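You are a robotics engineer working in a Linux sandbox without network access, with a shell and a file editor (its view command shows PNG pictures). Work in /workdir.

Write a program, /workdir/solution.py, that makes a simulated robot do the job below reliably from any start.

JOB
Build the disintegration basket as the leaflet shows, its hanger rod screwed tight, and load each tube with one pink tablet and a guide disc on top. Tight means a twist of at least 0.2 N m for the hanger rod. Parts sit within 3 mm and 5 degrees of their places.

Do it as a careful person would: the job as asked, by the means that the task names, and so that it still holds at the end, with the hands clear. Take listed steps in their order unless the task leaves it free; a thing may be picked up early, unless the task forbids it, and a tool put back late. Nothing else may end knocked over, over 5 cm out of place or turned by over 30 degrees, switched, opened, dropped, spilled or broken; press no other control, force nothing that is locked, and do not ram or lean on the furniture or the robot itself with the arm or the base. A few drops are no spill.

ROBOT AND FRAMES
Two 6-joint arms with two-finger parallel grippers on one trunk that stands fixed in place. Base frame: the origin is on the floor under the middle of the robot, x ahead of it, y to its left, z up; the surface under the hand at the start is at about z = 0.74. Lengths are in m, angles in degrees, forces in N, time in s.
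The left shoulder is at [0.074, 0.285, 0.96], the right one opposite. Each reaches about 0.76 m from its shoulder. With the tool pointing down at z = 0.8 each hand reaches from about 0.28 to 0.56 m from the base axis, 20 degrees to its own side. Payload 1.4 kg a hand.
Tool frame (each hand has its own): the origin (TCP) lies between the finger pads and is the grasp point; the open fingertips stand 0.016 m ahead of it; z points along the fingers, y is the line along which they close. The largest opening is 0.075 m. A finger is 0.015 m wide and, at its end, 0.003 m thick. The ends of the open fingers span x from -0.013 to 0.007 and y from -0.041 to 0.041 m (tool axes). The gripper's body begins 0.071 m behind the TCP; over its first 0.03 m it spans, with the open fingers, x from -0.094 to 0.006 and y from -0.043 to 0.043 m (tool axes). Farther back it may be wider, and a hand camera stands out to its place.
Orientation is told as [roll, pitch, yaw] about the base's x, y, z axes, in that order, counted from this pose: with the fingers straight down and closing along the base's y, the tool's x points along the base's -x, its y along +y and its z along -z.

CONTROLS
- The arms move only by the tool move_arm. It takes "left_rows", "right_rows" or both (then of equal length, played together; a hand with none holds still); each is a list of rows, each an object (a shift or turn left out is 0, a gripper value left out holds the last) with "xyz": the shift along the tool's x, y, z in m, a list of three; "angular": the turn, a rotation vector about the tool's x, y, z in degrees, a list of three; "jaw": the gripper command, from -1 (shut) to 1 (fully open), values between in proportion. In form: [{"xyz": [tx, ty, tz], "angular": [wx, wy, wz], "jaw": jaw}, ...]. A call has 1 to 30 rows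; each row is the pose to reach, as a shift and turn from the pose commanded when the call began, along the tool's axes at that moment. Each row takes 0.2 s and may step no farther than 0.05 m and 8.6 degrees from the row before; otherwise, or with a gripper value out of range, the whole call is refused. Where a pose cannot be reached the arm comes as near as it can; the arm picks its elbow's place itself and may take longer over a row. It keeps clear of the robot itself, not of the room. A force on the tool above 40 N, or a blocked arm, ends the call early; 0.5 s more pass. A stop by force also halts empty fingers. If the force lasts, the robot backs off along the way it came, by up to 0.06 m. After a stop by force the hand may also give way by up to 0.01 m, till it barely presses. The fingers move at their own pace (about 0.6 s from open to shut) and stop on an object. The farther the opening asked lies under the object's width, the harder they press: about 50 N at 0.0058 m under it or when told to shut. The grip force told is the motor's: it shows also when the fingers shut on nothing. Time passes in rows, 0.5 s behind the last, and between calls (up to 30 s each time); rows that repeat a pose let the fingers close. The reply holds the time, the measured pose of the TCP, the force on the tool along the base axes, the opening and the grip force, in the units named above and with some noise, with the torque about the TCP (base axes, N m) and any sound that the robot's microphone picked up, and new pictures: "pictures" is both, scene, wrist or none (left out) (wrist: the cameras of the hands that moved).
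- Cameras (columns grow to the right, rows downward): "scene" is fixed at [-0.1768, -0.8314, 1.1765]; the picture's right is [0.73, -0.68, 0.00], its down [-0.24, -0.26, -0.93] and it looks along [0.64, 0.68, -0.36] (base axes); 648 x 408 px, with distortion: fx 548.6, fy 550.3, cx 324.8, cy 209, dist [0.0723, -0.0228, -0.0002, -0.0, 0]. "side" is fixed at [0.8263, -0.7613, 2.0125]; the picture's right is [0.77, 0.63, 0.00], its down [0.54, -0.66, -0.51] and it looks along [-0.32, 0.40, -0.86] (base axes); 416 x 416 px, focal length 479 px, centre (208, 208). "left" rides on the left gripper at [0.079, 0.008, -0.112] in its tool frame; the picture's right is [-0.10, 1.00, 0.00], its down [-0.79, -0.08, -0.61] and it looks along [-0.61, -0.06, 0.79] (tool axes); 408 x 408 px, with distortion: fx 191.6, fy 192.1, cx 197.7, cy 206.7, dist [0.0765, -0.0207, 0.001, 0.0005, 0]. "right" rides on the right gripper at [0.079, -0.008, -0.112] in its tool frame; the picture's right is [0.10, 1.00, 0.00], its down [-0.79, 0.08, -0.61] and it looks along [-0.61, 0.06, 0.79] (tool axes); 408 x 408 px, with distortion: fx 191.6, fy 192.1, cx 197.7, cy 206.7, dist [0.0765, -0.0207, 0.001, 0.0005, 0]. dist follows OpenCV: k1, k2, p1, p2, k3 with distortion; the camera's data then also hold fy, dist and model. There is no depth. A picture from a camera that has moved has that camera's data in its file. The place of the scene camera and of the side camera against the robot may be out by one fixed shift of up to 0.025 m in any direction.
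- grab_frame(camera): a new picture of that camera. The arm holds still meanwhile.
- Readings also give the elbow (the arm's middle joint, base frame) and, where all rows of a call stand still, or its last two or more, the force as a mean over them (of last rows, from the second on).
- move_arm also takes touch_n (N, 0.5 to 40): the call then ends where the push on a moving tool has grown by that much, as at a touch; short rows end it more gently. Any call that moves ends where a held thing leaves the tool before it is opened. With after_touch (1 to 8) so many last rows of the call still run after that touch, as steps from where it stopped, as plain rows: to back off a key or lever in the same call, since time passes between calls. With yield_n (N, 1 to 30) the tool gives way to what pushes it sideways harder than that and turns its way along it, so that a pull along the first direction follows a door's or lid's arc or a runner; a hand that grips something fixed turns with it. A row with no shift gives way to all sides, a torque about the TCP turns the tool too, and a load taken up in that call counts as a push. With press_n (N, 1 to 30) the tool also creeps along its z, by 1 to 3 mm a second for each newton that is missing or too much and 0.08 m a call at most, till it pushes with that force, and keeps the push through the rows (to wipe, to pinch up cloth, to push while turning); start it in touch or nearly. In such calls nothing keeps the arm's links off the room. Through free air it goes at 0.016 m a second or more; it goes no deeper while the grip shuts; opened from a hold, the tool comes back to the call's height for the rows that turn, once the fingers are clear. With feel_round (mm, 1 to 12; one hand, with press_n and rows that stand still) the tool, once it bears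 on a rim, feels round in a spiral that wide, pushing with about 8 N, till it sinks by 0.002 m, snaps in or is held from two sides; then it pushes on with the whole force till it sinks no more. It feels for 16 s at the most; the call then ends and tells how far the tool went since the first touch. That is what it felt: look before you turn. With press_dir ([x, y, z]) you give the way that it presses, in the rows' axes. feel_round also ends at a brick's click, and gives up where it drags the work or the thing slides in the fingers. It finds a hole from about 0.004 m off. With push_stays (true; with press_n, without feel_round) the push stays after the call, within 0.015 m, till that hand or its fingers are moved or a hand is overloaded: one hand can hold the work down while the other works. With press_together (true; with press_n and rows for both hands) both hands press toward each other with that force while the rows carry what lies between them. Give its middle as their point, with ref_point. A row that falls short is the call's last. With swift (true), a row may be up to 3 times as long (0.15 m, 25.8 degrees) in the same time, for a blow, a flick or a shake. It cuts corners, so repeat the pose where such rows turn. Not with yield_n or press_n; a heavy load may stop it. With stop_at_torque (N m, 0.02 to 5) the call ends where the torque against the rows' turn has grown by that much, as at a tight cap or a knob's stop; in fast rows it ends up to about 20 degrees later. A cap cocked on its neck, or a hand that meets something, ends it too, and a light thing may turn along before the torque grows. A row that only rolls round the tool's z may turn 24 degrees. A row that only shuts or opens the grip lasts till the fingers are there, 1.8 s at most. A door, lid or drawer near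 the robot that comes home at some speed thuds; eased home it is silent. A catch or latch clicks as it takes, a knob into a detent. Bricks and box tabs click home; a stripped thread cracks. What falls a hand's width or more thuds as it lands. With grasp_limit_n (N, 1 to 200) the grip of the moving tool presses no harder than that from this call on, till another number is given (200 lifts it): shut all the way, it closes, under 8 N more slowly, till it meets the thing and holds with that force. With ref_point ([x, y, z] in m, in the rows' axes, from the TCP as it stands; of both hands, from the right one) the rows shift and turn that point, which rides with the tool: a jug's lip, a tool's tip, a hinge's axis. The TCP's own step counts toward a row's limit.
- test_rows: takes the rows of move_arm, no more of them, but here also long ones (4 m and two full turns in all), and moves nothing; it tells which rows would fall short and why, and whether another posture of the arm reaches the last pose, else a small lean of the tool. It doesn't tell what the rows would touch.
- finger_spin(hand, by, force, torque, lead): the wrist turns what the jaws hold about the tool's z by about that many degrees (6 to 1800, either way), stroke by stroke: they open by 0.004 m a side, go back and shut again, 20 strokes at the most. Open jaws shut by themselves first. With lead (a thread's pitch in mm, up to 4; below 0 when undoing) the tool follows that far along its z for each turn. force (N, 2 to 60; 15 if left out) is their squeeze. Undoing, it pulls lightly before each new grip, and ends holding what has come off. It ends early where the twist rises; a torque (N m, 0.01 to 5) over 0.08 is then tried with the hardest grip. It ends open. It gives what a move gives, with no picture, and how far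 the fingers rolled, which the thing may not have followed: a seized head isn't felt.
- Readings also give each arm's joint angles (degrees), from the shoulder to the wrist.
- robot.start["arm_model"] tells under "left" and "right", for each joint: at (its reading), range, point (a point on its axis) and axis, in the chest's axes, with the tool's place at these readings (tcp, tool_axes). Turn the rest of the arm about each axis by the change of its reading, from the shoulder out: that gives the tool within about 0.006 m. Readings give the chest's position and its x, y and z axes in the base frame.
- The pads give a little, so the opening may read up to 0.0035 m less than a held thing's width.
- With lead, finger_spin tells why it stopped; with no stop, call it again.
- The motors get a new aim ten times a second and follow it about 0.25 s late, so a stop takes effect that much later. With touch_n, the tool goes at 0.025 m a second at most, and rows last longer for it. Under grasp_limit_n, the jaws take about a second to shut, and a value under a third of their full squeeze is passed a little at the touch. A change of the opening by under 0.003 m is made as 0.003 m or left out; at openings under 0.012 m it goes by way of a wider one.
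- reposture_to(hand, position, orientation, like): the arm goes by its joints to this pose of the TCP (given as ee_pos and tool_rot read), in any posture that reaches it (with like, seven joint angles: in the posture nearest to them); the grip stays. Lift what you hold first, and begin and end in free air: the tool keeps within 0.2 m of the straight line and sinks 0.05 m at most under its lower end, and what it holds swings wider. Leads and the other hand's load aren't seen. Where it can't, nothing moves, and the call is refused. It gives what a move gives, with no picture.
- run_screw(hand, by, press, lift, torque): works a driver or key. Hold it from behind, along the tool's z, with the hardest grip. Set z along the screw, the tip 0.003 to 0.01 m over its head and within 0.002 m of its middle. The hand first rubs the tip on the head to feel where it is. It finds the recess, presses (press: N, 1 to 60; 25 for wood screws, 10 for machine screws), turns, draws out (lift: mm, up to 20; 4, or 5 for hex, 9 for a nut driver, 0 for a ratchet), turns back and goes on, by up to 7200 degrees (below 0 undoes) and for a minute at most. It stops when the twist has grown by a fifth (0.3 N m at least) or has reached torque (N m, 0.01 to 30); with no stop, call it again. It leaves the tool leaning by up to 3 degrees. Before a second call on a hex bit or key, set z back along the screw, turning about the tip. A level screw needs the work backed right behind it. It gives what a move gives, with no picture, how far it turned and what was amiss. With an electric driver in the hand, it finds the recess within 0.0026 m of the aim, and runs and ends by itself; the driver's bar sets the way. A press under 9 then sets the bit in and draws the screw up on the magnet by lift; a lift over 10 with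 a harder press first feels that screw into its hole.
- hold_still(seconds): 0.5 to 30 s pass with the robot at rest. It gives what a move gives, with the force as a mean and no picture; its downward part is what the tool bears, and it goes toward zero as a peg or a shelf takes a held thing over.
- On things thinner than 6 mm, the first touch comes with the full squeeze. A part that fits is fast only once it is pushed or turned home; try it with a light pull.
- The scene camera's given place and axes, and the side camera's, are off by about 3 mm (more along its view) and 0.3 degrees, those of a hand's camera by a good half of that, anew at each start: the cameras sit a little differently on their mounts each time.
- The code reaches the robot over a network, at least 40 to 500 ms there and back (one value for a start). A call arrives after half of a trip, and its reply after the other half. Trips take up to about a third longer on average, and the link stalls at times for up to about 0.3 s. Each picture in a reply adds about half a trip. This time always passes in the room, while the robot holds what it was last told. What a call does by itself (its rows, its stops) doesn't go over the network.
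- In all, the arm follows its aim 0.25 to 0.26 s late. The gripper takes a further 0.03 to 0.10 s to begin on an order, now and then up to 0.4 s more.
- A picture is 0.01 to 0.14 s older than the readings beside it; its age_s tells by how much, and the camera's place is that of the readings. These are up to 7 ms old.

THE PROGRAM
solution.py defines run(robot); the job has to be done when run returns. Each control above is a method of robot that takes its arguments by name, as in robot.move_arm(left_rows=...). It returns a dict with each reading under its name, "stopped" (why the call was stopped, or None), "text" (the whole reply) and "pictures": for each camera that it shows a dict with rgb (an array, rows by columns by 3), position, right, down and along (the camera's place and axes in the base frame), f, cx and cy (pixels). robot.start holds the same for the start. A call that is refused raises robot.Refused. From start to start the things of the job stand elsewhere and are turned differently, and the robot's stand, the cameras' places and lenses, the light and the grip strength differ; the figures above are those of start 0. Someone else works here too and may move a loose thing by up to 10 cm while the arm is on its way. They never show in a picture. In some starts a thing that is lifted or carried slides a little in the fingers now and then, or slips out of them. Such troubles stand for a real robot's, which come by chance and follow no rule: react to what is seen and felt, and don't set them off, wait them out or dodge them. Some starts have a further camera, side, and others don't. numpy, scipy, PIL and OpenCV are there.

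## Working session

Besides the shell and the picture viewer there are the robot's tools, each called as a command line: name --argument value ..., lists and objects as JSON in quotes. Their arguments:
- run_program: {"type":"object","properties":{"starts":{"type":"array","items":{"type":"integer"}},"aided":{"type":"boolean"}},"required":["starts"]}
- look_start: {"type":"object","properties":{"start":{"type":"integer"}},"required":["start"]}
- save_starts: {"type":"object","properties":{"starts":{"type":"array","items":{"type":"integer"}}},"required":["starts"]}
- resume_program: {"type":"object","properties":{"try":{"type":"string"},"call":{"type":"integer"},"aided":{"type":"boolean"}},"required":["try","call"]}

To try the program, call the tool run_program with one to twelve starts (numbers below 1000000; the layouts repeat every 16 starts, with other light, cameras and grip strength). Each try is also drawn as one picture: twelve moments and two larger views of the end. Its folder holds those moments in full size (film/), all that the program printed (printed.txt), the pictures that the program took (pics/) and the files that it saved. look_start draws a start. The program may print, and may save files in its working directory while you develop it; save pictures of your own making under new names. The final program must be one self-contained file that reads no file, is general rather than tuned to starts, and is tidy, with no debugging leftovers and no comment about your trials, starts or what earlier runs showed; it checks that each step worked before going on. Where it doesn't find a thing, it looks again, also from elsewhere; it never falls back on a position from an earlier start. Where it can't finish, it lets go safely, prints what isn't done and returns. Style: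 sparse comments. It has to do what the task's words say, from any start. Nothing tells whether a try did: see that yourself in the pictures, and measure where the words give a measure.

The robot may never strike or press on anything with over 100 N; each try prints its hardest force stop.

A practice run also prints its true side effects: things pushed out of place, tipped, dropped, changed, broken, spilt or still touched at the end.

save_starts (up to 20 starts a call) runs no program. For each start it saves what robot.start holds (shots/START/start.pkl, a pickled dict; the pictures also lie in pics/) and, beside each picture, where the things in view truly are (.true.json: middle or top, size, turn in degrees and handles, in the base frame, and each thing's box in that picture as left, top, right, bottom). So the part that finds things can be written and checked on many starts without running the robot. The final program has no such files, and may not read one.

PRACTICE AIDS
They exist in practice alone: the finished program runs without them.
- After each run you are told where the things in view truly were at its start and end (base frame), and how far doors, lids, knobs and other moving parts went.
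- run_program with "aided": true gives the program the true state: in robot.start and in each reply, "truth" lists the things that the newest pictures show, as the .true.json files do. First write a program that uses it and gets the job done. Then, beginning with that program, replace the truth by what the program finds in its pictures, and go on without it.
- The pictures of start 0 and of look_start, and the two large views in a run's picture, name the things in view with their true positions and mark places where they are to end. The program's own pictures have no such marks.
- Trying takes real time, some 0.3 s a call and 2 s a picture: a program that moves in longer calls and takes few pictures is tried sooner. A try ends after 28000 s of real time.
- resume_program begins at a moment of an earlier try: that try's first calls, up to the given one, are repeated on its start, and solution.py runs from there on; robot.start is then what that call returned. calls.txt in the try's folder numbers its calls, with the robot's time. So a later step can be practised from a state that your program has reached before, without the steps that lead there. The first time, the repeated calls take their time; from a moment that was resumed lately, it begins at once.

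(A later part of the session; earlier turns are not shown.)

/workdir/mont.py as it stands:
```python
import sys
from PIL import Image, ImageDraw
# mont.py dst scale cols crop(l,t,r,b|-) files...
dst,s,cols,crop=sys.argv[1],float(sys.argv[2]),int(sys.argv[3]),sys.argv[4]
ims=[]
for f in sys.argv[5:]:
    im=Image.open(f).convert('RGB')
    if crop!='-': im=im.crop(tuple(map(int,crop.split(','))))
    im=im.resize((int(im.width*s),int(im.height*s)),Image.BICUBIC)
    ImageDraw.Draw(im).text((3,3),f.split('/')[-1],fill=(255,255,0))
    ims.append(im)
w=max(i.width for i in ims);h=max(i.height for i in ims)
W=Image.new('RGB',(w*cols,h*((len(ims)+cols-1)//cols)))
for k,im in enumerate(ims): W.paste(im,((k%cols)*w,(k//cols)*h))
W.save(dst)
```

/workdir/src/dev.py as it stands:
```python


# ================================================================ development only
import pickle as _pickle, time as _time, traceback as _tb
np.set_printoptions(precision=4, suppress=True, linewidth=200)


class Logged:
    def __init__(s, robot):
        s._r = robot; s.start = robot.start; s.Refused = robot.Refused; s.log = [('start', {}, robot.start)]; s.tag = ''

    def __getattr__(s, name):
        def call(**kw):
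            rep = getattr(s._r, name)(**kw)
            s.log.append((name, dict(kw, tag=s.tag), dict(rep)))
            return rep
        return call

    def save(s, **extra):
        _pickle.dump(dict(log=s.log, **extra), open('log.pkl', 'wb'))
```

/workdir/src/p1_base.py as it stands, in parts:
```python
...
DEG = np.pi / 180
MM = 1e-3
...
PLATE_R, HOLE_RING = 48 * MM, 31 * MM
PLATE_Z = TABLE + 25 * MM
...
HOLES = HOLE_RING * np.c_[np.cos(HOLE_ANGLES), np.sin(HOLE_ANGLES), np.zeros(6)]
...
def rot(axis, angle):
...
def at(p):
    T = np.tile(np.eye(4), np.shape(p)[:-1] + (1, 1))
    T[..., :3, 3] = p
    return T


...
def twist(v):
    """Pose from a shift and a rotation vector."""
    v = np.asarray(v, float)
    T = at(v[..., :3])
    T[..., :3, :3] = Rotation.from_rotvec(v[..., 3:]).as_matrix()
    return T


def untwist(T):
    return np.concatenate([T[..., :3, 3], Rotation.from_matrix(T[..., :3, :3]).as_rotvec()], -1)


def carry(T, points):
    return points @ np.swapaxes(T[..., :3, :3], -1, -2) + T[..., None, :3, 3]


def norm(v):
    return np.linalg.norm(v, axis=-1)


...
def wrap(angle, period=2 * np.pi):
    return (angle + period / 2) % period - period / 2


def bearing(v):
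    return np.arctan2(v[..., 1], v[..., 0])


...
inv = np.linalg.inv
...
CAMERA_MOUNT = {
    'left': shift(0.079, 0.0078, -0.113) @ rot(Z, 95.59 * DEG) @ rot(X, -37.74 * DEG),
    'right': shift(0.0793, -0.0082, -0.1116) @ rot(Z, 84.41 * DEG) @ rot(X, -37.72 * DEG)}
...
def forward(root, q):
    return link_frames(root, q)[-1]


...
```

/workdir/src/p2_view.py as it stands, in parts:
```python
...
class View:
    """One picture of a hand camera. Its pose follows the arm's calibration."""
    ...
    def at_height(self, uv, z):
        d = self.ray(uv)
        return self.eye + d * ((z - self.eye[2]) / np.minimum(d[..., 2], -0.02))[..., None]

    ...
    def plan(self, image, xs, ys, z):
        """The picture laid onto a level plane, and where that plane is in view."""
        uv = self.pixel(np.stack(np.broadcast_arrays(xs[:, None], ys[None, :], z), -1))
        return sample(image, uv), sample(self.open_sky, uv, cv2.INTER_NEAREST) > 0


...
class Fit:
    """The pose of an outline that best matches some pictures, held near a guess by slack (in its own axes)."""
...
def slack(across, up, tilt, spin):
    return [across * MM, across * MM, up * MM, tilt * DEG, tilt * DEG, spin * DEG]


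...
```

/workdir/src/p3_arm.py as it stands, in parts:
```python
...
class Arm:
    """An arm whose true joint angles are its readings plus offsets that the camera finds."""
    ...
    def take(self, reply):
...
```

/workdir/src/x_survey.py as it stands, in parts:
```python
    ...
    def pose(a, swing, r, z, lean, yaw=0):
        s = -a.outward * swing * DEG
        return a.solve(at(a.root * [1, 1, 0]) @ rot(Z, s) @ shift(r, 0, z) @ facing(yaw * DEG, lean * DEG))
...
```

run_program --starts '[20,21,22,23,24,25,26,27,28,29,30,31]' --aided true

```text
start 20: the program ran to its end; ended at 42 s after 18 calls; force stops 0; side effects: none; picture: runs/007_start20/film.png
truly, at the start (base frame, m): basket tube middle [0.349, 0.39, 0.779], turned 112.0 degrees; pink test tablet middle [0.332, -0.069, 0.743], turned -2.0 degrees; guide disc middle [0.452, 0.111, 0.759], turned -83.0 degrees; basket tube middle [0.667, 0.378, 0.779], turned -110.0 degrees; pink test tablet middle [0.313, -0.099, 0.743], turned -45.0 degrees; guide disc middle [0.457, 0.065, 0.759], turned -83.0 degrees; basket tube middle [0.609, 0.18, 0.779], turned -121.0 degrees; pink test tablet middle [0.543, -0.012, 0.743], turned -127.0 degrees; guide disc middle [0.463, 0.02, 0.759], turned -83.0 degrees; basket tube middle [0.551, 0.349, 0.779], turned -149.0 degrees; pink test tablet middle [0.451, -0.208, 0.743], turned -28.0 degrees; guide disc middle [0.469, -0.026, 0.759], turned -83.0 degrees; basket tube middle [0.618, 0.249, 0.779], turned 112.0 degrees; pink test tablet middle [0.394, 0.009, 0.752], turned 139.0 degrees; guide disc middle [0.474, -0.072, 0.759], turned -83.0 degrees; basket tube middle [0.392, 0.504, 0.779], turned 173.0 degrees
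truly, at the end (base frame, m): basket tube middle [0.349, 0.39, 0.779], turned 112.0 degrees; pink test tablet middle [0.332, -0.069, 0.743], turned -2.0 degrees; guide disc middle [0.452, 0.111, 0.759], turned -83.0 degrees; basket tube middle [0.667, 0.378, 0.779], turned -110.0 degrees; pink test tablet middle [0.313, -0.099, 0.743], turned -45.0 degrees; guide disc middle [0.457, 0.065, 0.759], turned -83.0 degrees; basket tube middle [0.609, 0.18, 0.779], turned -121.0 degrees; pink test tablet middle [0.543, -0.012, 0.743], turned -127.0 degrees; guide disc middle [0.463, 0.02, 0.759], turned -83.0 degrees; basket tube middle [0.551, 0.349, 0.779], turned -149.0 degrees; pink test tablet middle [0.451, -0.208, 0.743], turned -28.0 degrees; guide disc middle [0.469, -0.026, 0.759], turned -83.0 degrees; basket tube middle [0.618, 0.249, 0.779], turned 112.0 degrees; pink test tablet middle [0.394, 0.009, 0.752], turned 139.0 degrees; guide disc middle [0.474, -0.072, 0.759], turned -83.0 degrees; basket tube middle [0.392, 0.504, 0.779], turned 173.0 degrees

start 21: the program ran to its end; ended at 42 s after 18 calls; force stops 0; side effects: none; picture: runs/007_start21/film.png
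truly, at the start (base frame, m): basket tube middle [0.432, 0.055, 0.779], turned 114.0 degrees; pink test tablet middle [0.371, -0.474, 0.743], turned 2.0 degrees; guide disc middle [0.553, -0.216, 0.759], turned -94.0 degrees; basket tube middle [0.708, 0.024, 0.753], turned -176.0 degrees; pink test tablet middle [0.474, -0.058, 0.746], turned -90.0 degrees; guide disc middle [0.55, -0.262, 0.759], turned -94.0 degrees; basket tube middle [0.664, -0.142, 0.779], turned 58.0 degrees; guide disc middle [0.547, -0.308, 0.759], turned -94.0 degrees; basket tube middle [0.738, 0.158, 0.753], turned -53.0 degrees; pink test tablet middle [0.371, -0.235, 0.743], turned 53.0 degrees; guide disc middle [0.544, -0.354, 0.759], turned -94.0 degrees; basket tube middle [0.577, 0.341, 0.779], turned -168.0 degrees; pink test tablet middle [0.406, -0.365, 0.743], turned -32.0 degrees; guide disc middle [0.54, -0.4, 0.759], turned -94.0 degrees; basket tube middle [0.373, -0.09, 0.779], turned 16.0 degrees; pink test tablet middle [0.35, -0.412, 0.743], turned 44.0 degrees
truly, at the end (base frame, m): basket tube middle [0.432, 0.055, 0.779], turned 114.0 degrees; pink test tablet middle [0.371, -0.474, 0.743], turned 2.0 degrees; guide disc middle [0.553, -0.216, 0.759], turned -94.0 degrees; basket tube middle [0.708, 0.024, 0.753], turned -176.0 degrees; pink test tablet middle [0.474, -0.058, 0.746], turned -90.0 degrees; guide disc middle [0.55, -0.262, 0.759], turned -94.0 degrees; basket tube middle [0.664, -0.142, 0.779], turned 58.0 degrees; guide disc middle [0.547, -0.308, 0.759], turned -94.0 degrees; basket tube middle [0.738, 0.158, 0.753], turned -53.0 degrees; pink test tablet middle [0.371, -0.235, 0.743], turned 53.0 degrees; guide disc middle [0.544, -0.354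, 0.759], turned -94.0 degrees; basket tube middle [0.577, 0.341, 0.779], turned -168.0 degrees; pink test tablet middle [0.406, -0.365, 0.743], turned -32.0 degrees; guide disc middle [0.54, -0.4, 0.759], turned -94.0 degrees; basket tube middle [0.373, -0.09, 0.779], turned 16.0 degrees; pink test tablet middle [0.35, -0.412, 0.743], turned 44.0 degrees

start 22: the program ran to its end; ended at 42 s after 18 calls; force stops 0; side effects: none; picture: runs/007_start22/film.png
truly, at the start (base frame, m): basket tube middle [0.451, 0.358, 0.753], turned 89.0 degrees; pink test tablet middle [0.427, 0.129, 0.743], turned -91.0 degrees; guide disc middle [0.504, -0.096, 0.759], turned -94.0 degrees; basket tube middle [0.625, 0.009, 0.779], turned 22.0 degrees; pink test tablet middle [0.384, 0.062, 0.743], turned -110.0 degrees; guide disc middle [0.501, -0.142, 0.759], turned -94.0 degrees; basket tube middle [0.339, 0.164, 0.779], turned 57.0 degrees; pink test tablet middle [0.377, -0.276, 0.743], turned -142.0 degrees; guide disc middle [0.498, -0.188, 0.759], turned -94.0 degrees; basket tube middle [0.355, 0.396, 0.779], turned -162.0 degrees; pink test tablet middle [0.405, -0.404, 0.743], turned 0.0 degrees; guide disc middle [0.495, -0.234, 0.759], turned -94.0 degrees; basket tube middle [0.63, 0.073, 0.779], turned 125.0 degrees; pink test tablet middle [0.56, -0.322, 0.743], turned -118.0 degrees; guide disc middle [0.492, -0.28, 0.759], turned -94.0 degrees; basket tube middle [0.497, 0.164, 0.779], turned -167.0 degrees
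truly, at the end (base frame, m): basket tube middle [0.451, 0.358, 0.753], turned 89.0 degrees; pink test tablet middle [0.427, 0.129, 0.743], turned -91.0 degrees; guide disc middle [0.504, -0.096, 0.759], turned -94.0 degrees; basket tube middle [0.625, 0.009, 0.779], turned 22.0 degrees; pink test tablet middle [0.384, 0.062, 0.743], turned -110.0 degrees; guide disc middle [0.501, -0.142, 0.759], turned -94.0 degrees; basket tube middle [0.339, 0.164, 0.779], turned 57.0 degrees; pink test tablet middle [0.377, -0.276, 0.743], turned -142.0 degrees; guide disc middle [0.498, -0.188, 0.759], turned -94.0 degrees; basket tube middle [0.355, 0.396, 0.779], turned -162.0 degrees; pink test tablet middle [0.405, -0.404, 0.743], turned 0.0 degrees; guide disc middle [0.495, -0.234, 0.759], turned -94.0 degrees; basket tube middle [0.63, 0.073, 0.779], turned 125.0 degrees; guide disc middle [0.492, -0.28, 0.759], turned -94.0 degrees; basket tube middle [0.497, 0.164, 0.779], turned -167.0 degrees; guide disc middle [0.489, -0.326, 0.759], turned -94.0 degrees

start 23: the program ran to its end; ended at 43 s after 18 calls; force stops 0; side effects: none; picture: runs/007_start23/film.png
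truly, at the start (base frame, m): basket tube middle [0.382, 0.165, 0.779], turned -8.0 degrees; pink test tablet middle [0.372, 0.054, 0.743], turned -127.0 degrees; guide disc middle [0.44, -0.005, 0.759], turned -90.0 degrees; basket tube middle [0.587, 0.359, 0.787], turned -6.0 degrees; pink test tablet middle [0.575, 0.016, 0.743], turned -107.0 degrees; guide disc middle [0.44, -0.051, 0.759], turned -90.0 degrees; basket tube middle [0.394, 0.424, 0.779], turned -63.0 degrees; pink test tablet middle [0.299, -0.045, 0.743], turned 2.0 degrees; guide disc middle [0.44, -0.097, 0.759], turned -90.0 degrees; basket tube middle [0.421, 0.571, 0.779], turned -144.0 degrees; pink test tablet middle [0.334, -0.277, 0.743], turned 118.0 degrees; guide disc middle [0.44, -0.143, 0.759], turned -90.0 degrees; basket tube middle [0.615, 0.119, 0.779], turned 140.0 degrees; pink test tablet middle [0.621, -0.196, 0.743], turned 103.0 degrees; guide disc middle [0.44, -0.189, 0.759], turned -90.0 degrees; basket tube middle [0.31, 0.06, 0.779], turned 175.0 degrees
truly, at the end (base frame, m): basket tube middle [0.382, 0.165, 0.779], turned -8.0 degrees; pink test tablet middle [0.372, 0.054, 0.743], turned -127.0 degrees; guide disc middle [0.44, -0.005, 0.759], turned -90.0 degrees; basket tube middle [0.587, 0.359, 0.787], turned -6.0 degrees; pink test tablet middle [0.575, 0.016, 0.743], turned -107.0 degrees; guide disc middle [0.44, -0.051, 0.759], turned -90.0 degrees; basket tube middle [0.394, 0.424, 0.779], turned -63.0 degrees; pink test tablet middle [0.299, -0.045, 0.743], turned 2.0 degrees; guide disc middle [0.44, -0.097, 0.759], turned -90.0 degrees; basket tube middle [0.421, 0.571, 0.779], turned -144.0 degrees; pink test tablet middle [0.334, -0.277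, 0.743], turned 118.0 degrees; guide disc middle [0.44, -0.143, 0.759], turned -90.0 degrees; basket tube middle [0.615, 0.119, 0.779], turned 140.0 degrees; pink test tablet middle [0.621, -0.196, 0.743], turned 103.0 degrees; guide disc middle [0.44, -0.189, 0.759], turned -90.0 degrees; basket tube middle [0.31, 0.06, 0.779], turned 175.0 degrees

start 24: the program ran to its end; ended at 43 s after 18 calls; force stops 0; side effects: none; picture: runs/007_start24/film.png
truly, at the start (base frame, m): basket tube middle [0.602, 0.023, 0.779], turned 87.0 degrees; pink test tablet middle [0.603, -0.041, 0.743], turned -116.0 degrees; guide disc middle [0.42, -0.179, 0.759], turned -77.0 degrees; basket tube middle [0.536, 0.042, 0.779], turned 55.0 degrees; pink test tablet middle [0.409, 0.082, 0.743], turned -153.0 degrees; guide disc middle [0.43, -0.224, 0.759], turned -77.0 degrees; basket tube middle [0.359, -0.061, 0.779], turned -124.0 degrees; pink test tablet middle [0.418, -0.011, 0.743], turned 31.0 degrees; guide disc middle [0.441, -0.268, 0.759], turned -77.0 degrees; basket tube middle [0.346, 0.042, 0.779], turned -104.0 degrees; pink test tablet middle [0.323, -0.323, 0.743], turned -47.0 degrees; guide disc middle [0.451, -0.313, 0.759], turned -77.0 degrees; basket tube middle [0.35, -0.009, 0.779], turned -104.0 degrees; pink test tablet middle [0.593, -0.436, 0.743], turned 33.0 degrees; guide disc middle [0.462, -0.358, 0.759], turned -77.0 degrees; basket tube middle [0.634, 0.107, 0.779], turned 22.0 degrees
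truly, at the end (base frame, m): basket tube middle [0.602, 0.023, 0.779], turned 87.0 degrees; pink test tablet middle [0.603, -0.041, 0.743], turned -116.0 degrees; guide disc middle [0.42, -0.179, 0.759], turned -77.0 degrees; basket tube middle [0.536, 0.042, 0.779], turned 55.0 degrees; pink test tablet middle [0.409, 0.082, 0.743], turned -153.0 degrees; guide disc middle [0.43, -0.224, 0.759], turned -77.0 degrees; basket tube middle [0.359, -0.061, 0.779], turned -124.0 degrees; pink test tablet middle [0.418, -0.011, 0.743], turned 31.0 degrees; guide disc middle [0.441, -0.268, 0.759], turned -77.0 degrees; basket tube middle [0.346, 0.042, 0.779], turned -104.0 degrees; pink test tablet middle [0.323, -0.323, 0.743], turned -47.0 degrees; guide disc middle [0.451, -0.313, 0.759], turned -77.0 degrees; basket tube middle [0.35, -0.009, 0.779], turned -104.0 degrees; pink test tablet middle [0.593, -0.436, 0.743], turned 33.0 degrees; guide disc middle [0.462, -0.358, 0.759], turned -77.0 degrees; basket tube middle [0.634, 0.107, 0.779], turned 22.0 degrees

start 25: the program ran to its end; ended at 42 s after 18 calls; force stops 0; side effects: none; picture: runs/007_start25/film.png
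truly, at the start (base frame, m): basket tube middle [0.419, 0.123, 0.779], turned 101.0 degrees; pink test tablet middle [0.303, -0.277, 0.743], turned 72.0 degrees; guide disc middle [0.436, -0.283, 0.759], turned -89.0 degrees; basket tube middle [0.373, -0.188, 0.779], turned -53.0 degrees; pink test tablet middle [0.494, -0.293, 0.743], turned -146.0 degrees; guide disc middle [0.437, -0.329, 0.759], turned -89.0 degrees; basket tube middle [0.597, 0.009, 0.779], turned 98.0 degrees; pink test tablet middle [0.48, -0.008, 0.743], turned -21.0 degrees; guide disc middle [0.438, -0.375, 0.759], turned -89.0 degrees; basket tube middle [0.522, 0.294, 0.753], turned -178.0 degrees; pink test tablet middle [0.466, -0.226, 0.743], turned 147.0 degrees; guide disc middle [0.439, -0.421, 0.759], turned -89.0 degrees; basket tube middle [0.653, 0.287, 0.779], turned -169.0 degrees; pink test tablet middle [0.721, -0.394, 0.743], turned 79.0 degrees; guide disc middle [0.44, -0.467, 0.759], turned -89.0 degrees; basket tube middle [0.542, 0.001, 0.779], turned 15.0 degrees
truly, at the end (base frame, m): basket tube middle [0.419, 0.123, 0.779], turned 101.0 degrees; pink test tablet middle [0.303, -0.277, 0.743], turned 72.0 degrees; guide disc middle [0.436, -0.283, 0.759], turned -89.0 degrees; basket tube middle [0.373, -0.188, 0.779], turned -53.0 degrees; pink test tablet middle [0.494, -0.293, 0.743], turned -146.0 degrees; guide disc middle [0.437, -0.329, 0.759], turned -89.0 degrees; basket tube middle [0.597, 0.009, 0.779], turned 98.0 degrees; pink test tablet middle [0.48, -0.008, 0.743], turned -21.0 degrees; guide disc middle [0.438, -0.375, 0.759], turned -89.0 degrees; basket tube middle [0.522, 0.294, 0.753], turned -178.0 degrees; pink test tablet middle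 [0.466, -0.226, 0.743], turned 147.0 degrees; guide disc middle [0.439, -0.421, 0.759], turned -89.0 degrees; basket tube middle [0.653, 0.287, 0.779], turned -169.0 degrees; pink test tablet middle [0.721, -0.394, 0.743], turned 79.0 degrees; guide disc middle [0.44, -0.467, 0.759], turned -89.0 degrees; basket tube middle [0.542, 0.001, 0.779], turned 15.0 degrees

start 26: the program ran to its end; ended at 46 s after 18 calls; force stops 0; side effects: none; picture: runs/007_start26/film.png
truly, at the start (base frame, m): basket tube middle [0.501, 0.215, 0.787], turned 9.0 degrees; pink test tablet middle [0.24, -0.292, 0.743], turned -34.0 degrees; guide disc middle [0.357, -0.151, 0.759], turned -84.0 degrees; basket tube middle [0.502, 0.365, 0.779], turned 149.0 degrees; pink test tablet middle [0.315, -0.142, 0.749], turned 140.0 degrees; guide disc middle [0.362, -0.197, 0.759], turned -84.0 degrees; basket tube middle [0.313, 0.371, 0.779], turned 2.0 degrees; pink test tablet middle [0.48, -0.266, 0.743], turned -11.0 degrees; guide disc middle [0.366, -0.243, 0.759], turned -84.0 degrees; basket tube middle [0.25, -0.022, 0.779], turned -115.0 degrees; pink test tablet middle [0.387, -0.098, 0.743], turned 169.0 degrees; guide disc middle [0.371, -0.288, 0.759], turned -84.0 degrees; basket tube middle [0.324, -0.009, 0.779], turned 10.0 degrees; pink test tablet middle [0.454, -0.389, 0.743], turned 43.0 degrees; guide disc middle [0.376, -0.334, 0.759], turned -84.0 degrees; basket tube middle [0.301, 0.076, 0.779], turned 173.0 degrees
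truly, at the end (base frame, m): basket tube middle [0.501, 0.215, 0.787], turned 9.0 degrees; pink test tablet middle [0.24, -0.292, 0.743], turned -34.0 degrees; guide disc middle [0.357, -0.151, 0.759], turned -84.0 degrees; basket tube middle [0.502, 0.365, 0.779], turned 149.0 degrees; pink test tablet middle [0.315, -0.142, 0.749], turned 140.0 degrees; guide disc middle [0.362, -0.197, 0.759], turned -84.0 degrees; basket tube middle [0.313, 0.371, 0.779], turned 2.0 degrees; pink test tablet middle [0.48, -0.266, 0.743], turned -11.0 degrees; guide disc middle [0.366, -0.243, 0.759], turned -84.0 degrees; basket tube middle [0.25, -0.022, 0.779], turned -115.0 degrees; pink test tablet middle [0.387, -0.098, 0.743], turned 169.0 degrees; guide disc middle [0.371, -0.288, 0.759], turned -84.0 degrees; basket tube middle [0.324, -0.009, 0.779], turned 10.0 degrees; pink test tablet middle [0.454, -0.389, 0.743], turned 43.0 degrees; guide disc middle [0.376, -0.334, 0.759], turned -84.0 degrees; basket tube middle [0.301, 0.076, 0.779], turned 173.0 degrees

start 27: the program ran to its end; ended at 47 s after 18 calls; force stops 0; side effects: none; picture: runs/007_start27/film.png
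truly, at the start (base frame, m): basket tube middle [0.617, 0.264, 0.779], turned -51.0 degrees; pink test tablet middle [0.47, -0.287, 0.743], turned -146.0 degrees; guide disc middle [0.38, -0.237, 0.759], turned -83.0 degrees; basket tube middle [0.617, 0.018, 0.779], turned 155.0 degrees; pink test tablet middle [0.64, -0.048, 0.743], turned 170.0 degrees; guide disc middle [0.386, -0.283, 0.759], turned -83.0 degrees; basket tube middle [0.334, -0.024, 0.779], turned 90.0 degrees; pink test tablet middle [0.479, -0.401, 0.743], turned 19.0 degrees; guide disc middle [0.391, -0.329, 0.759], turned -83.0 degrees; basket tube middle [0.404, 0.044, 0.779], turned -82.0 degrees; pink test tablet middle [0.393, -0.095, 0.743], turned 155.0 degrees; guide disc middle [0.396, -0.375, 0.759], turned -83.0 degrees; basket tube middle [0.535, 0.05, 0.779], turned -64.0 degrees; pink test tablet middle [0.451, -0.146, 0.743], turned -105.0 degrees; guide disc middle [0.401, -0.42, 0.759], turned -83.0 degrees; basket tube middle [0.47, 0.04, 0.779], turned -76.0 degrees
truly, at the end (base frame, m): basket tube middle [0.617, 0.264, 0.779], turned -51.0 degrees; pink test tablet middle [0.47, -0.287, 0.743], turned -146.0 degrees; guide disc middle [0.38, -0.237, 0.759], turned -83.0 degrees; basket tube middle [0.617, 0.018, 0.779], turned 155.0 degrees; pink test tablet middle [0.64, -0.048, 0.743], turned 170.0 degrees; guide disc middle [0.386, -0.283, 0.759], turned -83.0 degrees; basket tube middle [0.334, -0.024, 0.779], turned 90.0 degrees; pink test tablet middle [0.479, -0.401, 0.743], turned 19.0 degrees; guide disc middle [0.391, -0.329, 0.759], turned -83.0 degrees; basket tube middle [0.404, 0.044, 0.779], turned -82.0 degrees; pink test tablet middle [0.393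, -0.095, 0.743], turned 155.0 degrees; guide disc middle [0.396, -0.375, 0.759], turned -83.0 degrees; basket tube middle [0.535, 0.05, 0.779], turned -64.0 degrees; pink test tablet middle [0.451, -0.146, 0.743], turned -105.0 degrees; guide disc middle [0.401, -0.42, 0.759], turned -83.0 degrees; basket tube middle [0.47, 0.04, 0.779], turned -76.0 degrees

start 28: the program ran to its end; ended at 47 s after 18 calls; force stops 0; side effects: none; picture: runs/007_start28/film.png
truly, at the start (base frame, m): basket tube middle [0.545, 0.225, 0.753], turned 174.0 degrees; pink test tablet middle [0.56, -0.064, 0.743], turned -121.0 degrees; guide disc middle [0.43, -0.283, 0.759], turned -87.0 degrees; basket tube middle [0.298, -0.114, 0.779], turned -154.0 degrees; pink test tablet middle [0.336, -0.183, 0.743], turned -15.0 degrees; guide disc middle [0.433, -0.329, 0.759], turned -87.0 degrees; basket tube middle [0.329, -0.04, 0.779], turned 74.0 degrees; pink test tablet middle [0.272, -0.041, 0.743], turned 34.0 degrees; guide disc middle [0.435, -0.375, 0.759], turned -87.0 degrees; basket tube middle [0.26, 0.008, 0.779], turned 50.0 degrees; pink test tablet middle [0.287, -0.453, 0.743], turned -162.0 degrees; guide disc middle [0.438, -0.421, 0.759], turned -87.0 degrees; basket tube middle [0.54, 0.033, 0.787], turned 106.0 degrees; pink test tablet middle [0.499, -0.22, 0.743], turned 111.0 degrees; guide disc middle [0.44, -0.467, 0.759], turned -87.0 degrees; basket tube middle [0.373, 0.05, 0.779], turned 139.0 degrees
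truly, at the end (base frame, m): basket tube middle [0.545, 0.225, 0.753], turned 174.0 degrees; pink test tablet middle [0.56, -0.064, 0.743], turned -121.0 degrees; guide disc middle [0.43, -0.283, 0.759], turned -87.0 degrees; basket tube middle [0.298, -0.114, 0.779], turned -154.0 degrees; pink test tablet middle [0.336, -0.183, 0.743], turned -15.0 degrees; guide disc middle [0.433, -0.329, 0.759], turned -87.0 degrees; basket tube middle [0.329, -0.04, 0.779], turned 74.0 degrees; pink test tablet middle [0.272, -0.041, 0.743], turned 34.0 degrees; guide disc middle [0.435, -0.375, 0.759], turned -87.0 degrees; basket tube middle [0.26, 0.008, 0.779], turned 50.0 degrees; pink test tablet middle [0.287, -0.453, 0.743], turned -162.0 degrees; guide disc middle [0.438, -0.421, 0.759], turned -87.0 degrees; basket tube middle [0.54, 0.033, 0.787], turned 106.0 degrees; pink test tablet middle [0.499, -0.22, 0.743], turned 111.0 degrees; guide disc middle [0.44, -0.467, 0.759], turned -87.0 degrees; basket tube middle [0.373, 0.05, 0.779], turned 139.0 degrees

start 29: the program ran to its end; ended at 44 s after 18 calls; force stops 0; side effects: none; picture: runs/007_start29/film.png
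truly, at the start (base frame, m): basket tube middle [0.471, 0.216, 0.753], turned 108.0 degrees; pink test tablet middle [0.708, -0.096, 0.743], turned -132.0 degrees; guide disc middle [0.508, -0.092, 0.759], turned -108.0 degrees; basket tube middle [0.419, 0.148, 0.753], turned 90.0 degrees; pink test tablet middle [0.678, 0.042, 0.743], turned -140.0 degrees; guide disc middle [0.494, -0.136, 0.759], turned -108.0 degrees; basket tube middle [0.708, 0.458, 0.779], turned 160.0 degrees; pink test tablet middle [0.385, 0.016, 0.743], turned -55.0 degrees; guide disc middle [0.479, -0.18, 0.759], turned -108.0 degrees; basket tube middle [0.426, 0.233, 0.779], turned 99.0 degrees; pink test tablet middle [0.437, 0.096, 0.743], turned -103.0 degrees; guide disc middle [0.465, -0.224, 0.759], turned -108.0 degrees; basket tube middle [0.384, 0.069, 0.779], turned -24.0 degrees; pink test tablet middle [0.666, 0.093, 0.743], turned 16.0 degrees; guide disc middle [0.451, -0.267, 0.759], turned -108.0 degrees; basket tube middle [0.621, 0.494, 0.779], turned 52.0 degrees
truly, at the end (base frame, m): basket tube middle [0.471, 0.216, 0.753], turned 108.0 degrees; pink test tablet middle [0.708, -0.096, 0.743], turned -132.0 degrees; guide disc middle [0.508, -0.092, 0.759], turned -108.0 degrees; basket tube middle [0.419, 0.148, 0.753], turned 90.0 degrees; pink test tablet middle [0.678, 0.042, 0.743], turned -140.0 degrees; guide disc middle [0.494, -0.136, 0.759], turned -108.0 degrees; basket tube middle [0.708, 0.458, 0.779], turned 160.0 degrees; pink test tablet middle [0.385, 0.016, 0.743], turned -55.0 degrees; guide disc middle [0.479, -0.18, 0.759], turned -108.0 degrees; basket tube middle [0.426, 0.233, 0.779], turned 99.0 degrees; pink test tablet middle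 [0.437, 0.096, 0.743], turned -103.0 degrees; guide disc middle [0.465, -0.224, 0.759], turned -108.0 degrees; basket tube middle [0.384, 0.069, 0.779], turned -24.0 degrees; pink test tablet middle [0.666, 0.093, 0.743], turned 16.0 degrees; guide disc middle [0.451, -0.267, 0.759], turned -108.0 degrees; basket tube middle [0.621, 0.494, 0.779], turned 52.0 degrees

start 30: the program ran to its end; ended at 47 s after 18 calls; force stops 0; side effects: none; picture: runs/007_start30/film.png
truly, at the start (base frame, m): basket tube middle [0.409, 0.181, 0.779], turned -45.0 degrees; pink test tablet middle [0.36, -0.208, 0.749], turned 13.0 degrees; guide disc middle [0.39, -0.105, 0.759], turned -90.0 degrees; basket tube middle [0.551, 0.348, 0.787], turned -178.0 degrees; pink test tablet middle [0.275, -0.219, 0.743], turned -122.0 degrees; guide disc middle [0.39, -0.151, 0.759], turned -90.0 degrees; basket tube middle [0.318, -0.014, 0.779], turned 173.0 degrees; pink test tablet middle [0.466, -0.149, 0.743], turned 11.0 degrees; guide disc middle [0.39, -0.197, 0.759], turned -90.0 degrees; basket tube middle [0.552, 0.069, 0.779], turned -96.0 degrees; pink test tablet middle [0.265, 0.021, 0.743], turned 25.0 degrees; guide disc middle [0.39, -0.243, 0.759], turned -90.0 degrees; basket tube middle [0.563, -0.012, 0.779], turned 78.0 degrees; pink test tablet middle [0.486, -0.287, 0.743], turned 74.0 degrees; guide disc middle [0.39, -0.289, 0.759], turned -90.0 degrees; basket tube middle [0.555, 0.183, 0.779], turned 156.0 degrees
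truly, at the end (base frame, m): basket tube middle [0.409, 0.181, 0.779], turned -45.0 degrees; pink test tablet middle [0.36, -0.208, 0.749], turned 13.0 degrees; guide disc middle [0.39, -0.105, 0.759], turned -90.0 degrees; basket tube middle [0.551, 0.348, 0.787], turned -178.0 degrees; pink test tablet middle [0.275, -0.219, 0.743], turned -122.0 degrees; guide disc middle [0.39, -0.151, 0.759], turned -90.0 degrees; basket tube middle [0.318, -0.014, 0.779], turned 173.0 degrees; pink test tablet middle [0.466, -0.149, 0.743], turned 11.0 degrees; guide disc middle [0.39, -0.197, 0.759], turned -90.0 degrees; basket tube middle [0.552, 0.069, 0.779], turned -96.0 degrees; pink test tablet middle [0.265, 0.021, 0.743], turned 25.0 degrees; guide disc middle [0.39, -0.243, 0.759], turned -90.0 degrees; basket tube middle [0.563, -0.012, 0.779], turned 78.0 degrees; pink test tablet middle [0.486, -0.287, 0.743], turned 74.0 degrees; guide disc middle [0.39, -0.289, 0.759], turned -90.0 degrees; basket tube middle [0.555, 0.183, 0.779], turned 156.0 degrees

start 31: the program ran to its end; ended at 41 s after 18 calls; force stops 0; side effects: none; picture: runs/007_start31/film.png
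truly, at the start (base frame, m): basket tube middle [0.64, 0.039, 0.779], turned 164.0 degrees; pink test tablet middle [0.452, -0.039, 0.743], turned 4.0 degrees; guide disc middle [0.414, -0.096, 0.759], turned -112.0 degrees; basket tube middle [0.675, 0.292, 0.779], turned 69.0 degrees; pink test tablet middle [0.282, -0.083, 0.743], turned 73.0 degrees; guide disc middle [0.397, -0.138, 0.759], turned -112.0 degrees; basket tube middle [0.728, -0.148, 0.779], turned 127.0 degrees; pink test tablet middle [0.567, -0.164, 0.743], turned -163.0 degrees; guide disc middle [0.379, -0.181, 0.759], turned -112.0 degrees; basket tube middle [0.815, 0.278, 0.779], turned 57.0 degrees; pink test tablet middle [0.353, 0.005, 0.743], turned -47.0 degrees; guide disc middle [0.362, -0.224, 0.759], turned -112.0 degrees; basket tube middle [0.57, 0.107, 0.779], turned 54.0 degrees; pink test tablet middle [0.322, -0.108, 0.749], turned -7.0 degrees; guide disc middle [0.345, -0.266, 0.759], turned -112.0 degrees; basket tube middle [0.586, 0.219, 0.779], turned -37.0 degrees
truly, at the end (base frame, m): basket tube middle [0.64, 0.039, 0.779], turned 164.0 degrees; pink test tablet middle [0.452, -0.039, 0.743], turned 4.0 degrees; guide disc middle [0.414, -0.096, 0.759], turned -112.0 degrees; basket tube middle [0.675, 0.292, 0.779], turned 69.0 degrees; pink test tablet middle [0.282, -0.083, 0.743], turned 73.0 degrees; guide disc middle [0.397, -0.138, 0.759], turned -112.0 degrees; basket tube middle [0.728, -0.148, 0.779], turned 127.0 degrees; pink test tablet middle [0.567, -0.164, 0.743], turned -163.0 degrees; guide disc middle [0.379, -0.181, 0.759], turned -112.0 degrees; basket tube middle [0.815, 0.278, 0.779], turned 57.0 degrees; pink test tablet middle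 [0.353, 0.005, 0.743], turned -47.0 degrees; guide disc middle [0.362, -0.224, 0.759], turned -112.0 degrees; basket tube middle [0.57, 0.107, 0.779], turned 54.0 degrees; pink test tablet middle [0.322, -0.108, 0.749], turned -7.0 degrees; guide disc middle [0.345, -0.266, 0.759], turned -112.0 degrees; basket tube middle [0.586, 0.219, 0.779], turned -37.0 degrees
```

```bash
cd /workdir; cat runs/007*/printed.txt | head; python mont.py v/a.png 1 5 0,0,408,300 $(ls runs/007_start21/pics/*_left.png | tail -7) $(ls runs/007_start21/pics/*_right.png | tail -7)
```

```text
(no output)
```

View /workdir/v/a.png

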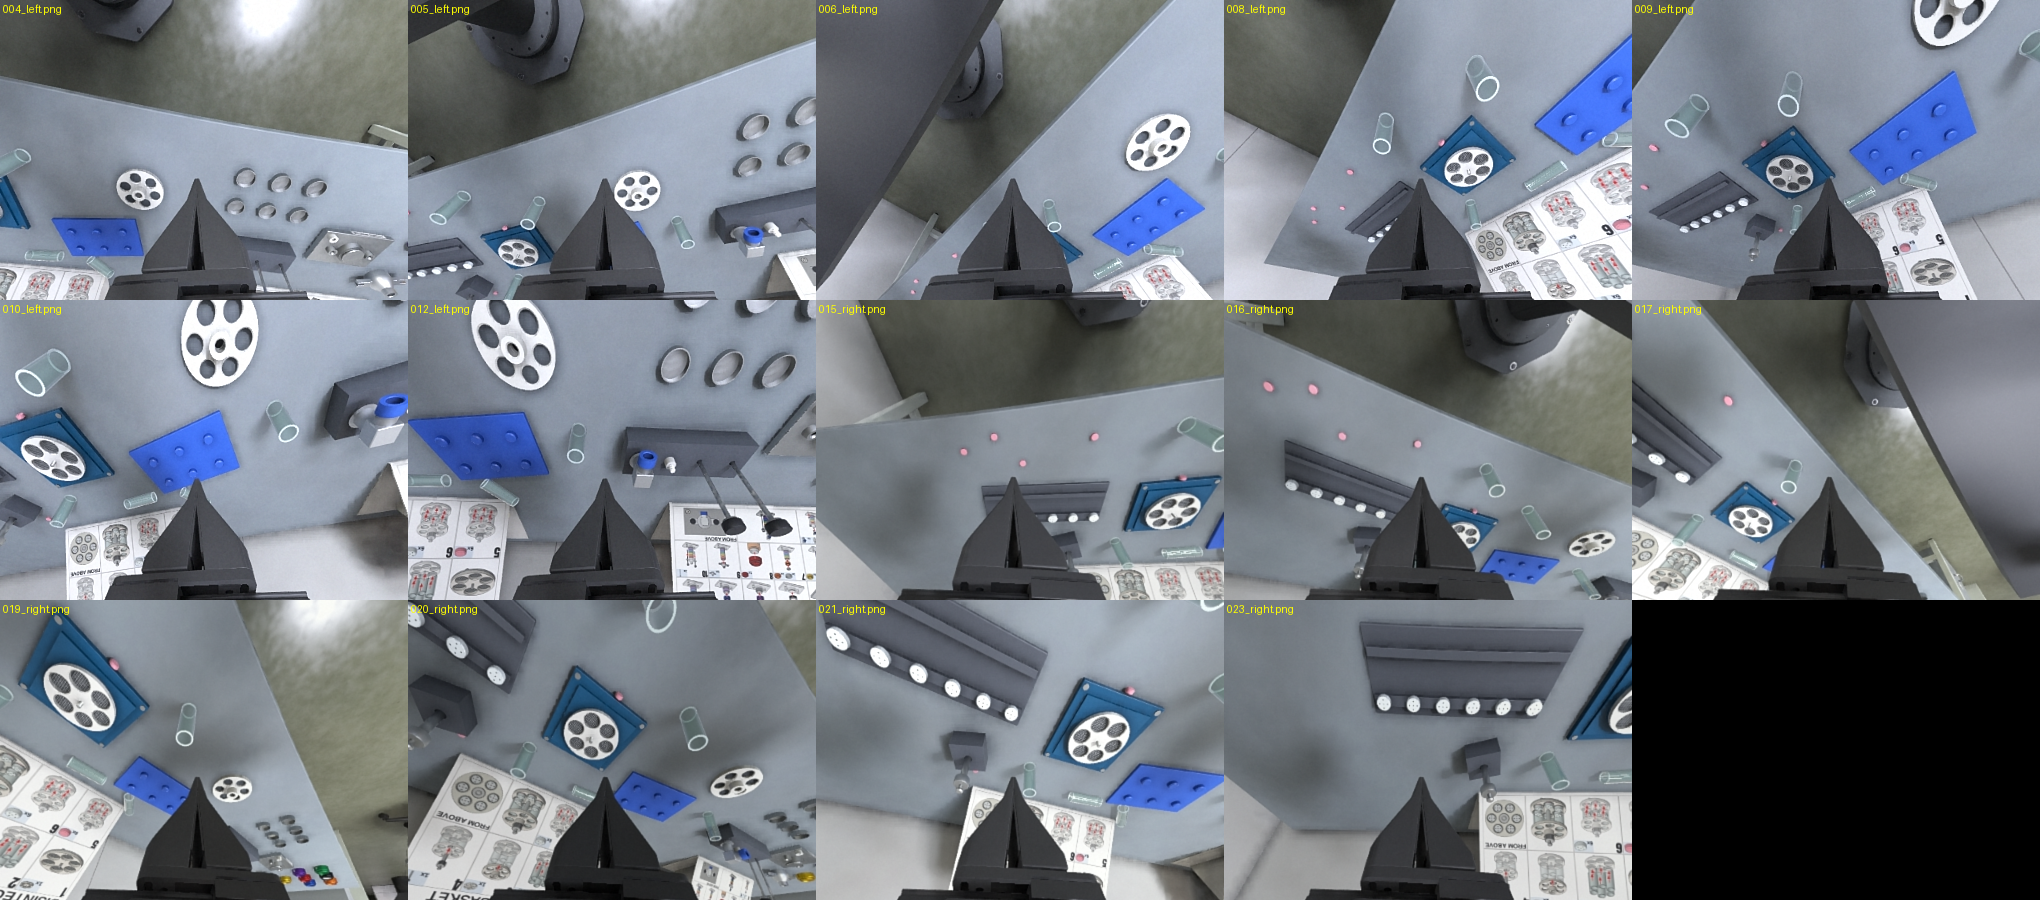

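```bash
cd /workdir; cat > src/p4_calib.py <<'E'


# ---------------------------------------------------------------- the stand and the arms' calibration

def match_plate(image, cell, hole_radius, scale=1.):
    """Best match of a white plate with six holes in a plan view: score, row, column and turn."""
    half = int(0.058 * scale / cell)
    x, y = np.mgrid[-half:half + 1, -half:half + 1] * cell / scale
    best = (-1, 0, 0, 0)
    for turn in np.arange(-30, 30, 6) * DEG:
        template = np.hypot(x, y) < PLATE_R
        for hole in carry(rot(Z, turn), HOLES):
            template &= np.hypot(x - hole[0], y - hole[1]) > hole_radius
        scores = cv2.matchTemplate(image, template.astype(np.float32), cv2.TM_CCOEFF_NORMED)
        _, score, _, (column, row) = cv2.minMaxLoc(scores)
        best = max(best, (score, row + half, column + half, turn))
    return best


def spot_base(view):
    """Finds the lower plate on its teal stand in a picture whose pose may be several degrees out."""
    r, g, b = np.moveaxis(cv2.blur(view.rgb, (3, 3)), -1, 0)
    teal = (r < 0.55 * g) & (g > 0.52 * b) & (g < 0.95 * b) & (b > 25) & (view.open_sky > 0)
    count, _, stats, centres = cv2.connectedComponentsWithStats(teal.astype(np.uint8))
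    if count < 2 or stats[1:, 4].max() < 200:
        return None
    middle = view.at_height(centres[1 + stats[1:, 4].argmax()], PLATE_Z - 0.01)
    steps = np.arange(-0.12, 0.12, 0.002)
    image = view.plan(view.rgb[..., 0], middle[0] + steps, middle[1] + steps, PLATE_Z)[0]
    (score, row, column, turn), scale = max((match_plate(image, 0.002, 13.5 * MM, s), s) for s in (0.84, 0.92, 1, 1.09, 1.19))
    if score < 0.55:
        return None
    place = view.eye + ([middle[0] + steps[row], middle[1] + steps[column], PLATE_Z] - view.eye) / scale
    rough = Fit([view], base_shape, at(place) @ rot(Z, turn), slack(20, 20, 5, 5), (4, 3, 2))
    fits = [Fit([view], base_shape, rough.pose @ rot(Z, k * 60 * DEG), slack(20, 20, 8, 8), (2, 1.5)) for k in (-1, 0, 1)]
    best = max(fits, key=lambda fit: fit.count)
    return best if best.quality > 0.6 and best.count > 110 else None


class Calibration:
    """Joint offsets and camera mounts of both arms, and the base's pose, from sightings of the base."""

    PRIOR = np.array([0.8, 0.8, 0.8, 3, 3, 3, 0, 0, 0, 0.2, 0.2, 0.2]) * DEG + np.array([0] * 6 + [1.5] * 3 + [0] * 3) * MM
    WOBBLE = np.diag([0.5 * MM] * 3 + [0.15 * DEG] * 3) ** 2

    def __init__(self, arms):
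        self.arms, self.sightings = arms, []
        self.x = None

    @property
    def base(self):
        return at(self.x[:3]) @ rot(Z, self.x[3])

    def add(self, view, fit):
        turn = bearing(fit.pose[:3, 0])
        if self.x is None:
            self.x = np.r_[fit.place[:2], PLATE_Z, turn, np.zeros(24)]
        seen, spread = inv(view.pose) @ fit.pose, fit.spread
        if abs(wrap(turn - self.x[3])) > np.pi / 2:
            half_turn = np.array([-1, -1, 1] * 2)
            seen, spread = seen @ rot(Z, np.pi), spread * np.outer(half_turn, half_turn)
        self.sightings.append((self.arms.index(view.arm), view.reading, seen, inv(np.linalg.cholesky(spread + self.WOBBLE))))

    def solve(self):
        which, readings, seen, whiten = map(np.array, zip(*self.sightings))
        roots = np.array([arm.root for arm in self.arms])[which]
        mounts = np.array([CAMERA_MOUNT[arm.side] for arm in self.arms])

        def misses(x):
            errors = x[4:].reshape(2, 12) * self.PRIOR
            cameras = forward(roots, readings + errors[which, :6]) @ (mounts @ twist(errors[:, 6:]))[which]
            miss = np.einsum('nij,nj->ni', whiten, untwist(inv(cameras @ seen) @ at(x[:3]) @ rot(Z, x[3])))
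            tamed = miss / (1 + (norm(miss)[:, None] / 5) ** 2) ** 0.4
            return np.r_[tamed.ravel(), x[4:], (x[2] - PLATE_Z) / (2 * MM)]

        result = least_squares(misses, self.x, x_scale=[0.005] * 3 + [0.01] + [1] * 24, max_nfev=60)
        self.x, self.misses = result.x, result.fun[:6 * len(which)].reshape(-1, 6)
        for arm, mount, errors in zip(self.arms, mounts, self.x[4:].reshape(2, 12) * self.PRIOR):
            arm.offset, arm.mount = errors[:6], mount @ twist(errors[6:])
E
cat > off.py <<'E'
import glob,sys,os,json
exec(''.join(open(f).read() for f in sorted(glob.glob('/workdir/src/p[0-9]*.py'))+['/workdir/src/dev.py']))
def load(run):
    d=_pickle.load(open(glob.glob(f'/workdir/runs/{run}/log.pkl')[-1],'rb'));L=d['log']
    class R: start=L[0][2]
    arms=[Arm(R,s) for s in('left','right')];V=[]
    for i,(name,kw,rep) in enumerate(L):
        for a in arms:
            if a.side+'_width' in rep: a.take(rep)
            if i and a.side in (rep.get('pictures') or {}):
                v=View(a,rep['pictures'][a.side]);v.tag=kw.get('tag');v.i=i;v.rep=rep;V.append(v)
    return arms,V,d
def truth(d):
    T={}
    for name,kw,rep in d['log']:
        for t in rep.get('truth',[]): T[(t['name'],tuple(np.round(t['centre'],2)))]=t
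    return list(T.values())
def save(f,im): cv2.imwrite(f,np.clip(im,0,255).astype(np.uint8)[...,::-1] if im.ndim==3 else np.clip(im,0,255).astype(np.uint8))
def tile(ims,cols):
    ims=list(ims)+[ims[0]*0]*(-len(ims)%cols)
    return np.vstack([np.hstack(ims[k:k+cols]) for k in range(0,len(ims),cols)])
E
cat > t1.py <<'E'
exec(open('off.py').read())
np.set_printoptions(precision=2)
out={}
for s in range(16,32):
    arms,V,d=load(f'00[67]_start{s}');C=Calibration(arms);t=_time.time();o=''
    for v in V:
        f=spot_base(v);o+=' %3d/%2d'%(f.count,f.quality*100) if f else ' -'
        if f:C.add(v,f)
    C.solve()
    print(s,o,'%.1fs'%(_time.time()-t));print('   ',C.x[:3]*1000,round(C.x[3]/DEG,1),arms[0].offset/DEG,arms[1].offset/DEG,norm(C.misses).round(1))
    out[s]=C.x
_pickle.dump(out,open('v/cal.pkl','wb'))
E
python t1.py
```

```text
16  - 236/98 - 242/96 246/96 195/96 - 188/73 - 184/71 219/87 224/87 201/78 169/85 0.8s
    [ 543.68 -120.28  767.14] -1.1 [-1.15  0.62 -1.29 -0.26 -0.93 -1.19] [-0.79  0.83 -1.34  3.57  0.64 -1.73] [3.  2.  3.6 1.1 2.  2.8 1.7 1.8 2.7 2. ]
17  - 246/96 - 254/99 249/97 189/90 - - 244/95 - 249/97 243/94 196/90 - 0.8s
    [441.36  -4.55 767.32] 0.7 [ 1.46  0.92 -0.65  3.46  0.8   0.35] [ 0.87  0.64 -0.66  0.72  0.01  1.89] [3.5 2.3 2.1 2.1 2.3 1.4 1.3 1.1]
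18  - 249/97 - 255/99 248/96 183/93 - - 202/78 - 237/92 225/87 208/88 - 0.8s
    [450.65  -6.19 768.01] -0.1 [ 0.61  0.61 -0.94  0.16  0.65  2.31] [-1.05  0.3  -0.66  0.23 -3.16  4.21] [2.8 3.2 2.  1.9 3.2 3.4 2.4 1.8]
19  - 237/92 - 245/99 239/93 - - 251/98 173/93 202/94 239/97 246/96 239/93 - 0.7s
    [431.99 -64.42 768.63] -0.4 [ 0.35  0.79 -1.07  4.3   1.02 -3.42] [-0.52  1.29 -1.25  4.78 -0.46 -6.59] [3.  2.6 1.9 2.9 2.3 1.7 1.8 1.9 1.8]
20  253/99 128/98 248/96 - 174/91 237/96 248/98 - 176/71 - 145/74 200/78 - - 0.6s
    [498.07 251.64 766.52] 1.1 [ 0.84  0.55 -0.7   0.79 -1.46  1.6 ] [ 1.23  0.51 -0.2  -2.4   1.11  2.58] [2.1 1.4 2.  3.  2.5 1.  2.3 1.3 1. ]
21  - 176/93 - 253/98 245/99 236/95 - 248/97 - 246/96 253/98 244/95 245/95 - 0.7s
    [550.68 -48.72 764.93] 1.3 [ 1.51  0.92 -0.74  1.64  0.04  0.27] [ 1.81  0.75 -1.35 -1.2   0.63 -1.73] [1.5 1.1 1.  1.5 2.1 0.9 1.8 0.9 0.9]
22  - 241/97 154/98 250/97 251/98 238/96 - - 252/98 - 249/97 250/97 236/97 - 0.6s
    [500.18  31.13 766.17] -1.1 [-1.07  0.58 -0.84 -1.27 -0.91 -2.8 ] [-0.61  0.48 -0.52  1.32  0.88  2.46] [1.9 1.8 2.9 2.2 1.5 1.9 1.1 1.3 1.4]
23  246/96 146/93 248/96 145/91 240/97 243/98 - - - - - 250/97 - - 0.5s
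    [513.44 124.26 765.82] -1.5 [-0.99  0.69 -1.29 -4.2   0.53 -4.4 ] [-1.64  0.61  0.06  1.64  2.24  0.97] [1.8 1.6 1.9 2.  2.1 1.5 1.4]
24  - 246/96 - 251/98 247/96 172/90 - 243/97 135/93 210/94 244/95 245/95 241/94 - 0.7s
    [491.94 -66.92 767.03] -0.6 [-0.56  0.66 -1.05  1.42 -0.67 -1.95] [-0.5   0.71 -0.83  2.53  0.35 -2.68] [3.3 2.8 2.9 1.7 2.5 1.4 2.2 1.7 1.6 1.6]
25  - 244/95 - 204/100 245/95 - - 248/96 - 250/97 240/97 248/96 244/95 125/93 0.8s
    [ 488.71 -115.8   767.62] -1.1 [-0.5   0.72 -1.01  1.89 -0.34 -1.48] [-1.02  0.86 -1.4   4.59 -0.62  0.49] [3.8 2.7 2.  3.3 2.2 1.9 1.9 1.3 1.3]
26  - 247/96 - 255/99 248/96 166/97 - - 249/97 131/94 241/97 249/97 - - 0.7s
    [453.19   1.06 766.31] 1.8 [ 1.86  0.94 -0.69  1.44 -0.71  0.55] [ 2.28  0.49 -1.29 -1.7   1.35  0.31] [2.6 3.1 2.3 1.7 1.1 1.2 1.3 1.1]
27  - 203/79 - 238/92 224/87 171/83 - 228/98 194/96 153/94 250/97 251/98 249/97 - 0.8s
    [498.9  -83.01 766.09] -3.1 [-2.07  0.49 -0.93 -3.6   1.5  -0.39] [-2.38  0.88 -1.27  3.35  1.46  2.34] [2.6 1.1 1.4 2.  4.4 1.7 2.4 2.9 1.6 1.2]
28  - 241/94 - 223/97 243/94 - - 239/96 234/95 244/98 233/97 244/99 213/92 - 0.9s
    [ 442.79 -105.73  767.33] 0.1 [ 0.14  0.57 -0.74  2.65 -2.11  2.4 ] [-0.12  0.39 -1.01  1.88 -0.51  5.7 ] [4.3 2.5 2.4 2.5 1.3 1.9 2.  1.6 1.3]
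29  243/96 - 249/97 243/96 249/97 247/96 - - - - 250/97 241/97 243/98 - 0.6s
    [555.01  83.28 765.86] -0.8 [-0.45  0.49 -1.01 -1.63  0.29 -0.86] [-0.7  -0.08  0.23 -0.97 -1.32 -1.5 ] [2.6 1.8 2.  1.5 1.2 3.  1.5 2.9]
30  - 245/99 119/96 250/99 244/95 240/97 - - 193/75 - 226/88 224/87 143/88 - 0.7s
    [439.49  41.28 767.64] 0.1 [-0.16  1.21 -1.24  3.19 -0.81  1.48] [0.49 0.34 0.03 1.64 0.83 0.55] [2.1 0.8 2.  1.9 1.6 2.6 2.  2.3 1.3]
31  - - - 190/74 141/66 199/77 - 238/96 - 203/90 243/94 234/92 - - 0.7s
    [600.21 -47.99 765.5 ] -45.7 [-0.49  0.35  0.39 -3.11 -0.82  0.49] [-0.2   0.7  -1.28 -0.01  0.75  2.43] [3.2 2.7 2.2 1.5 1.3 1.1 1.4]
```

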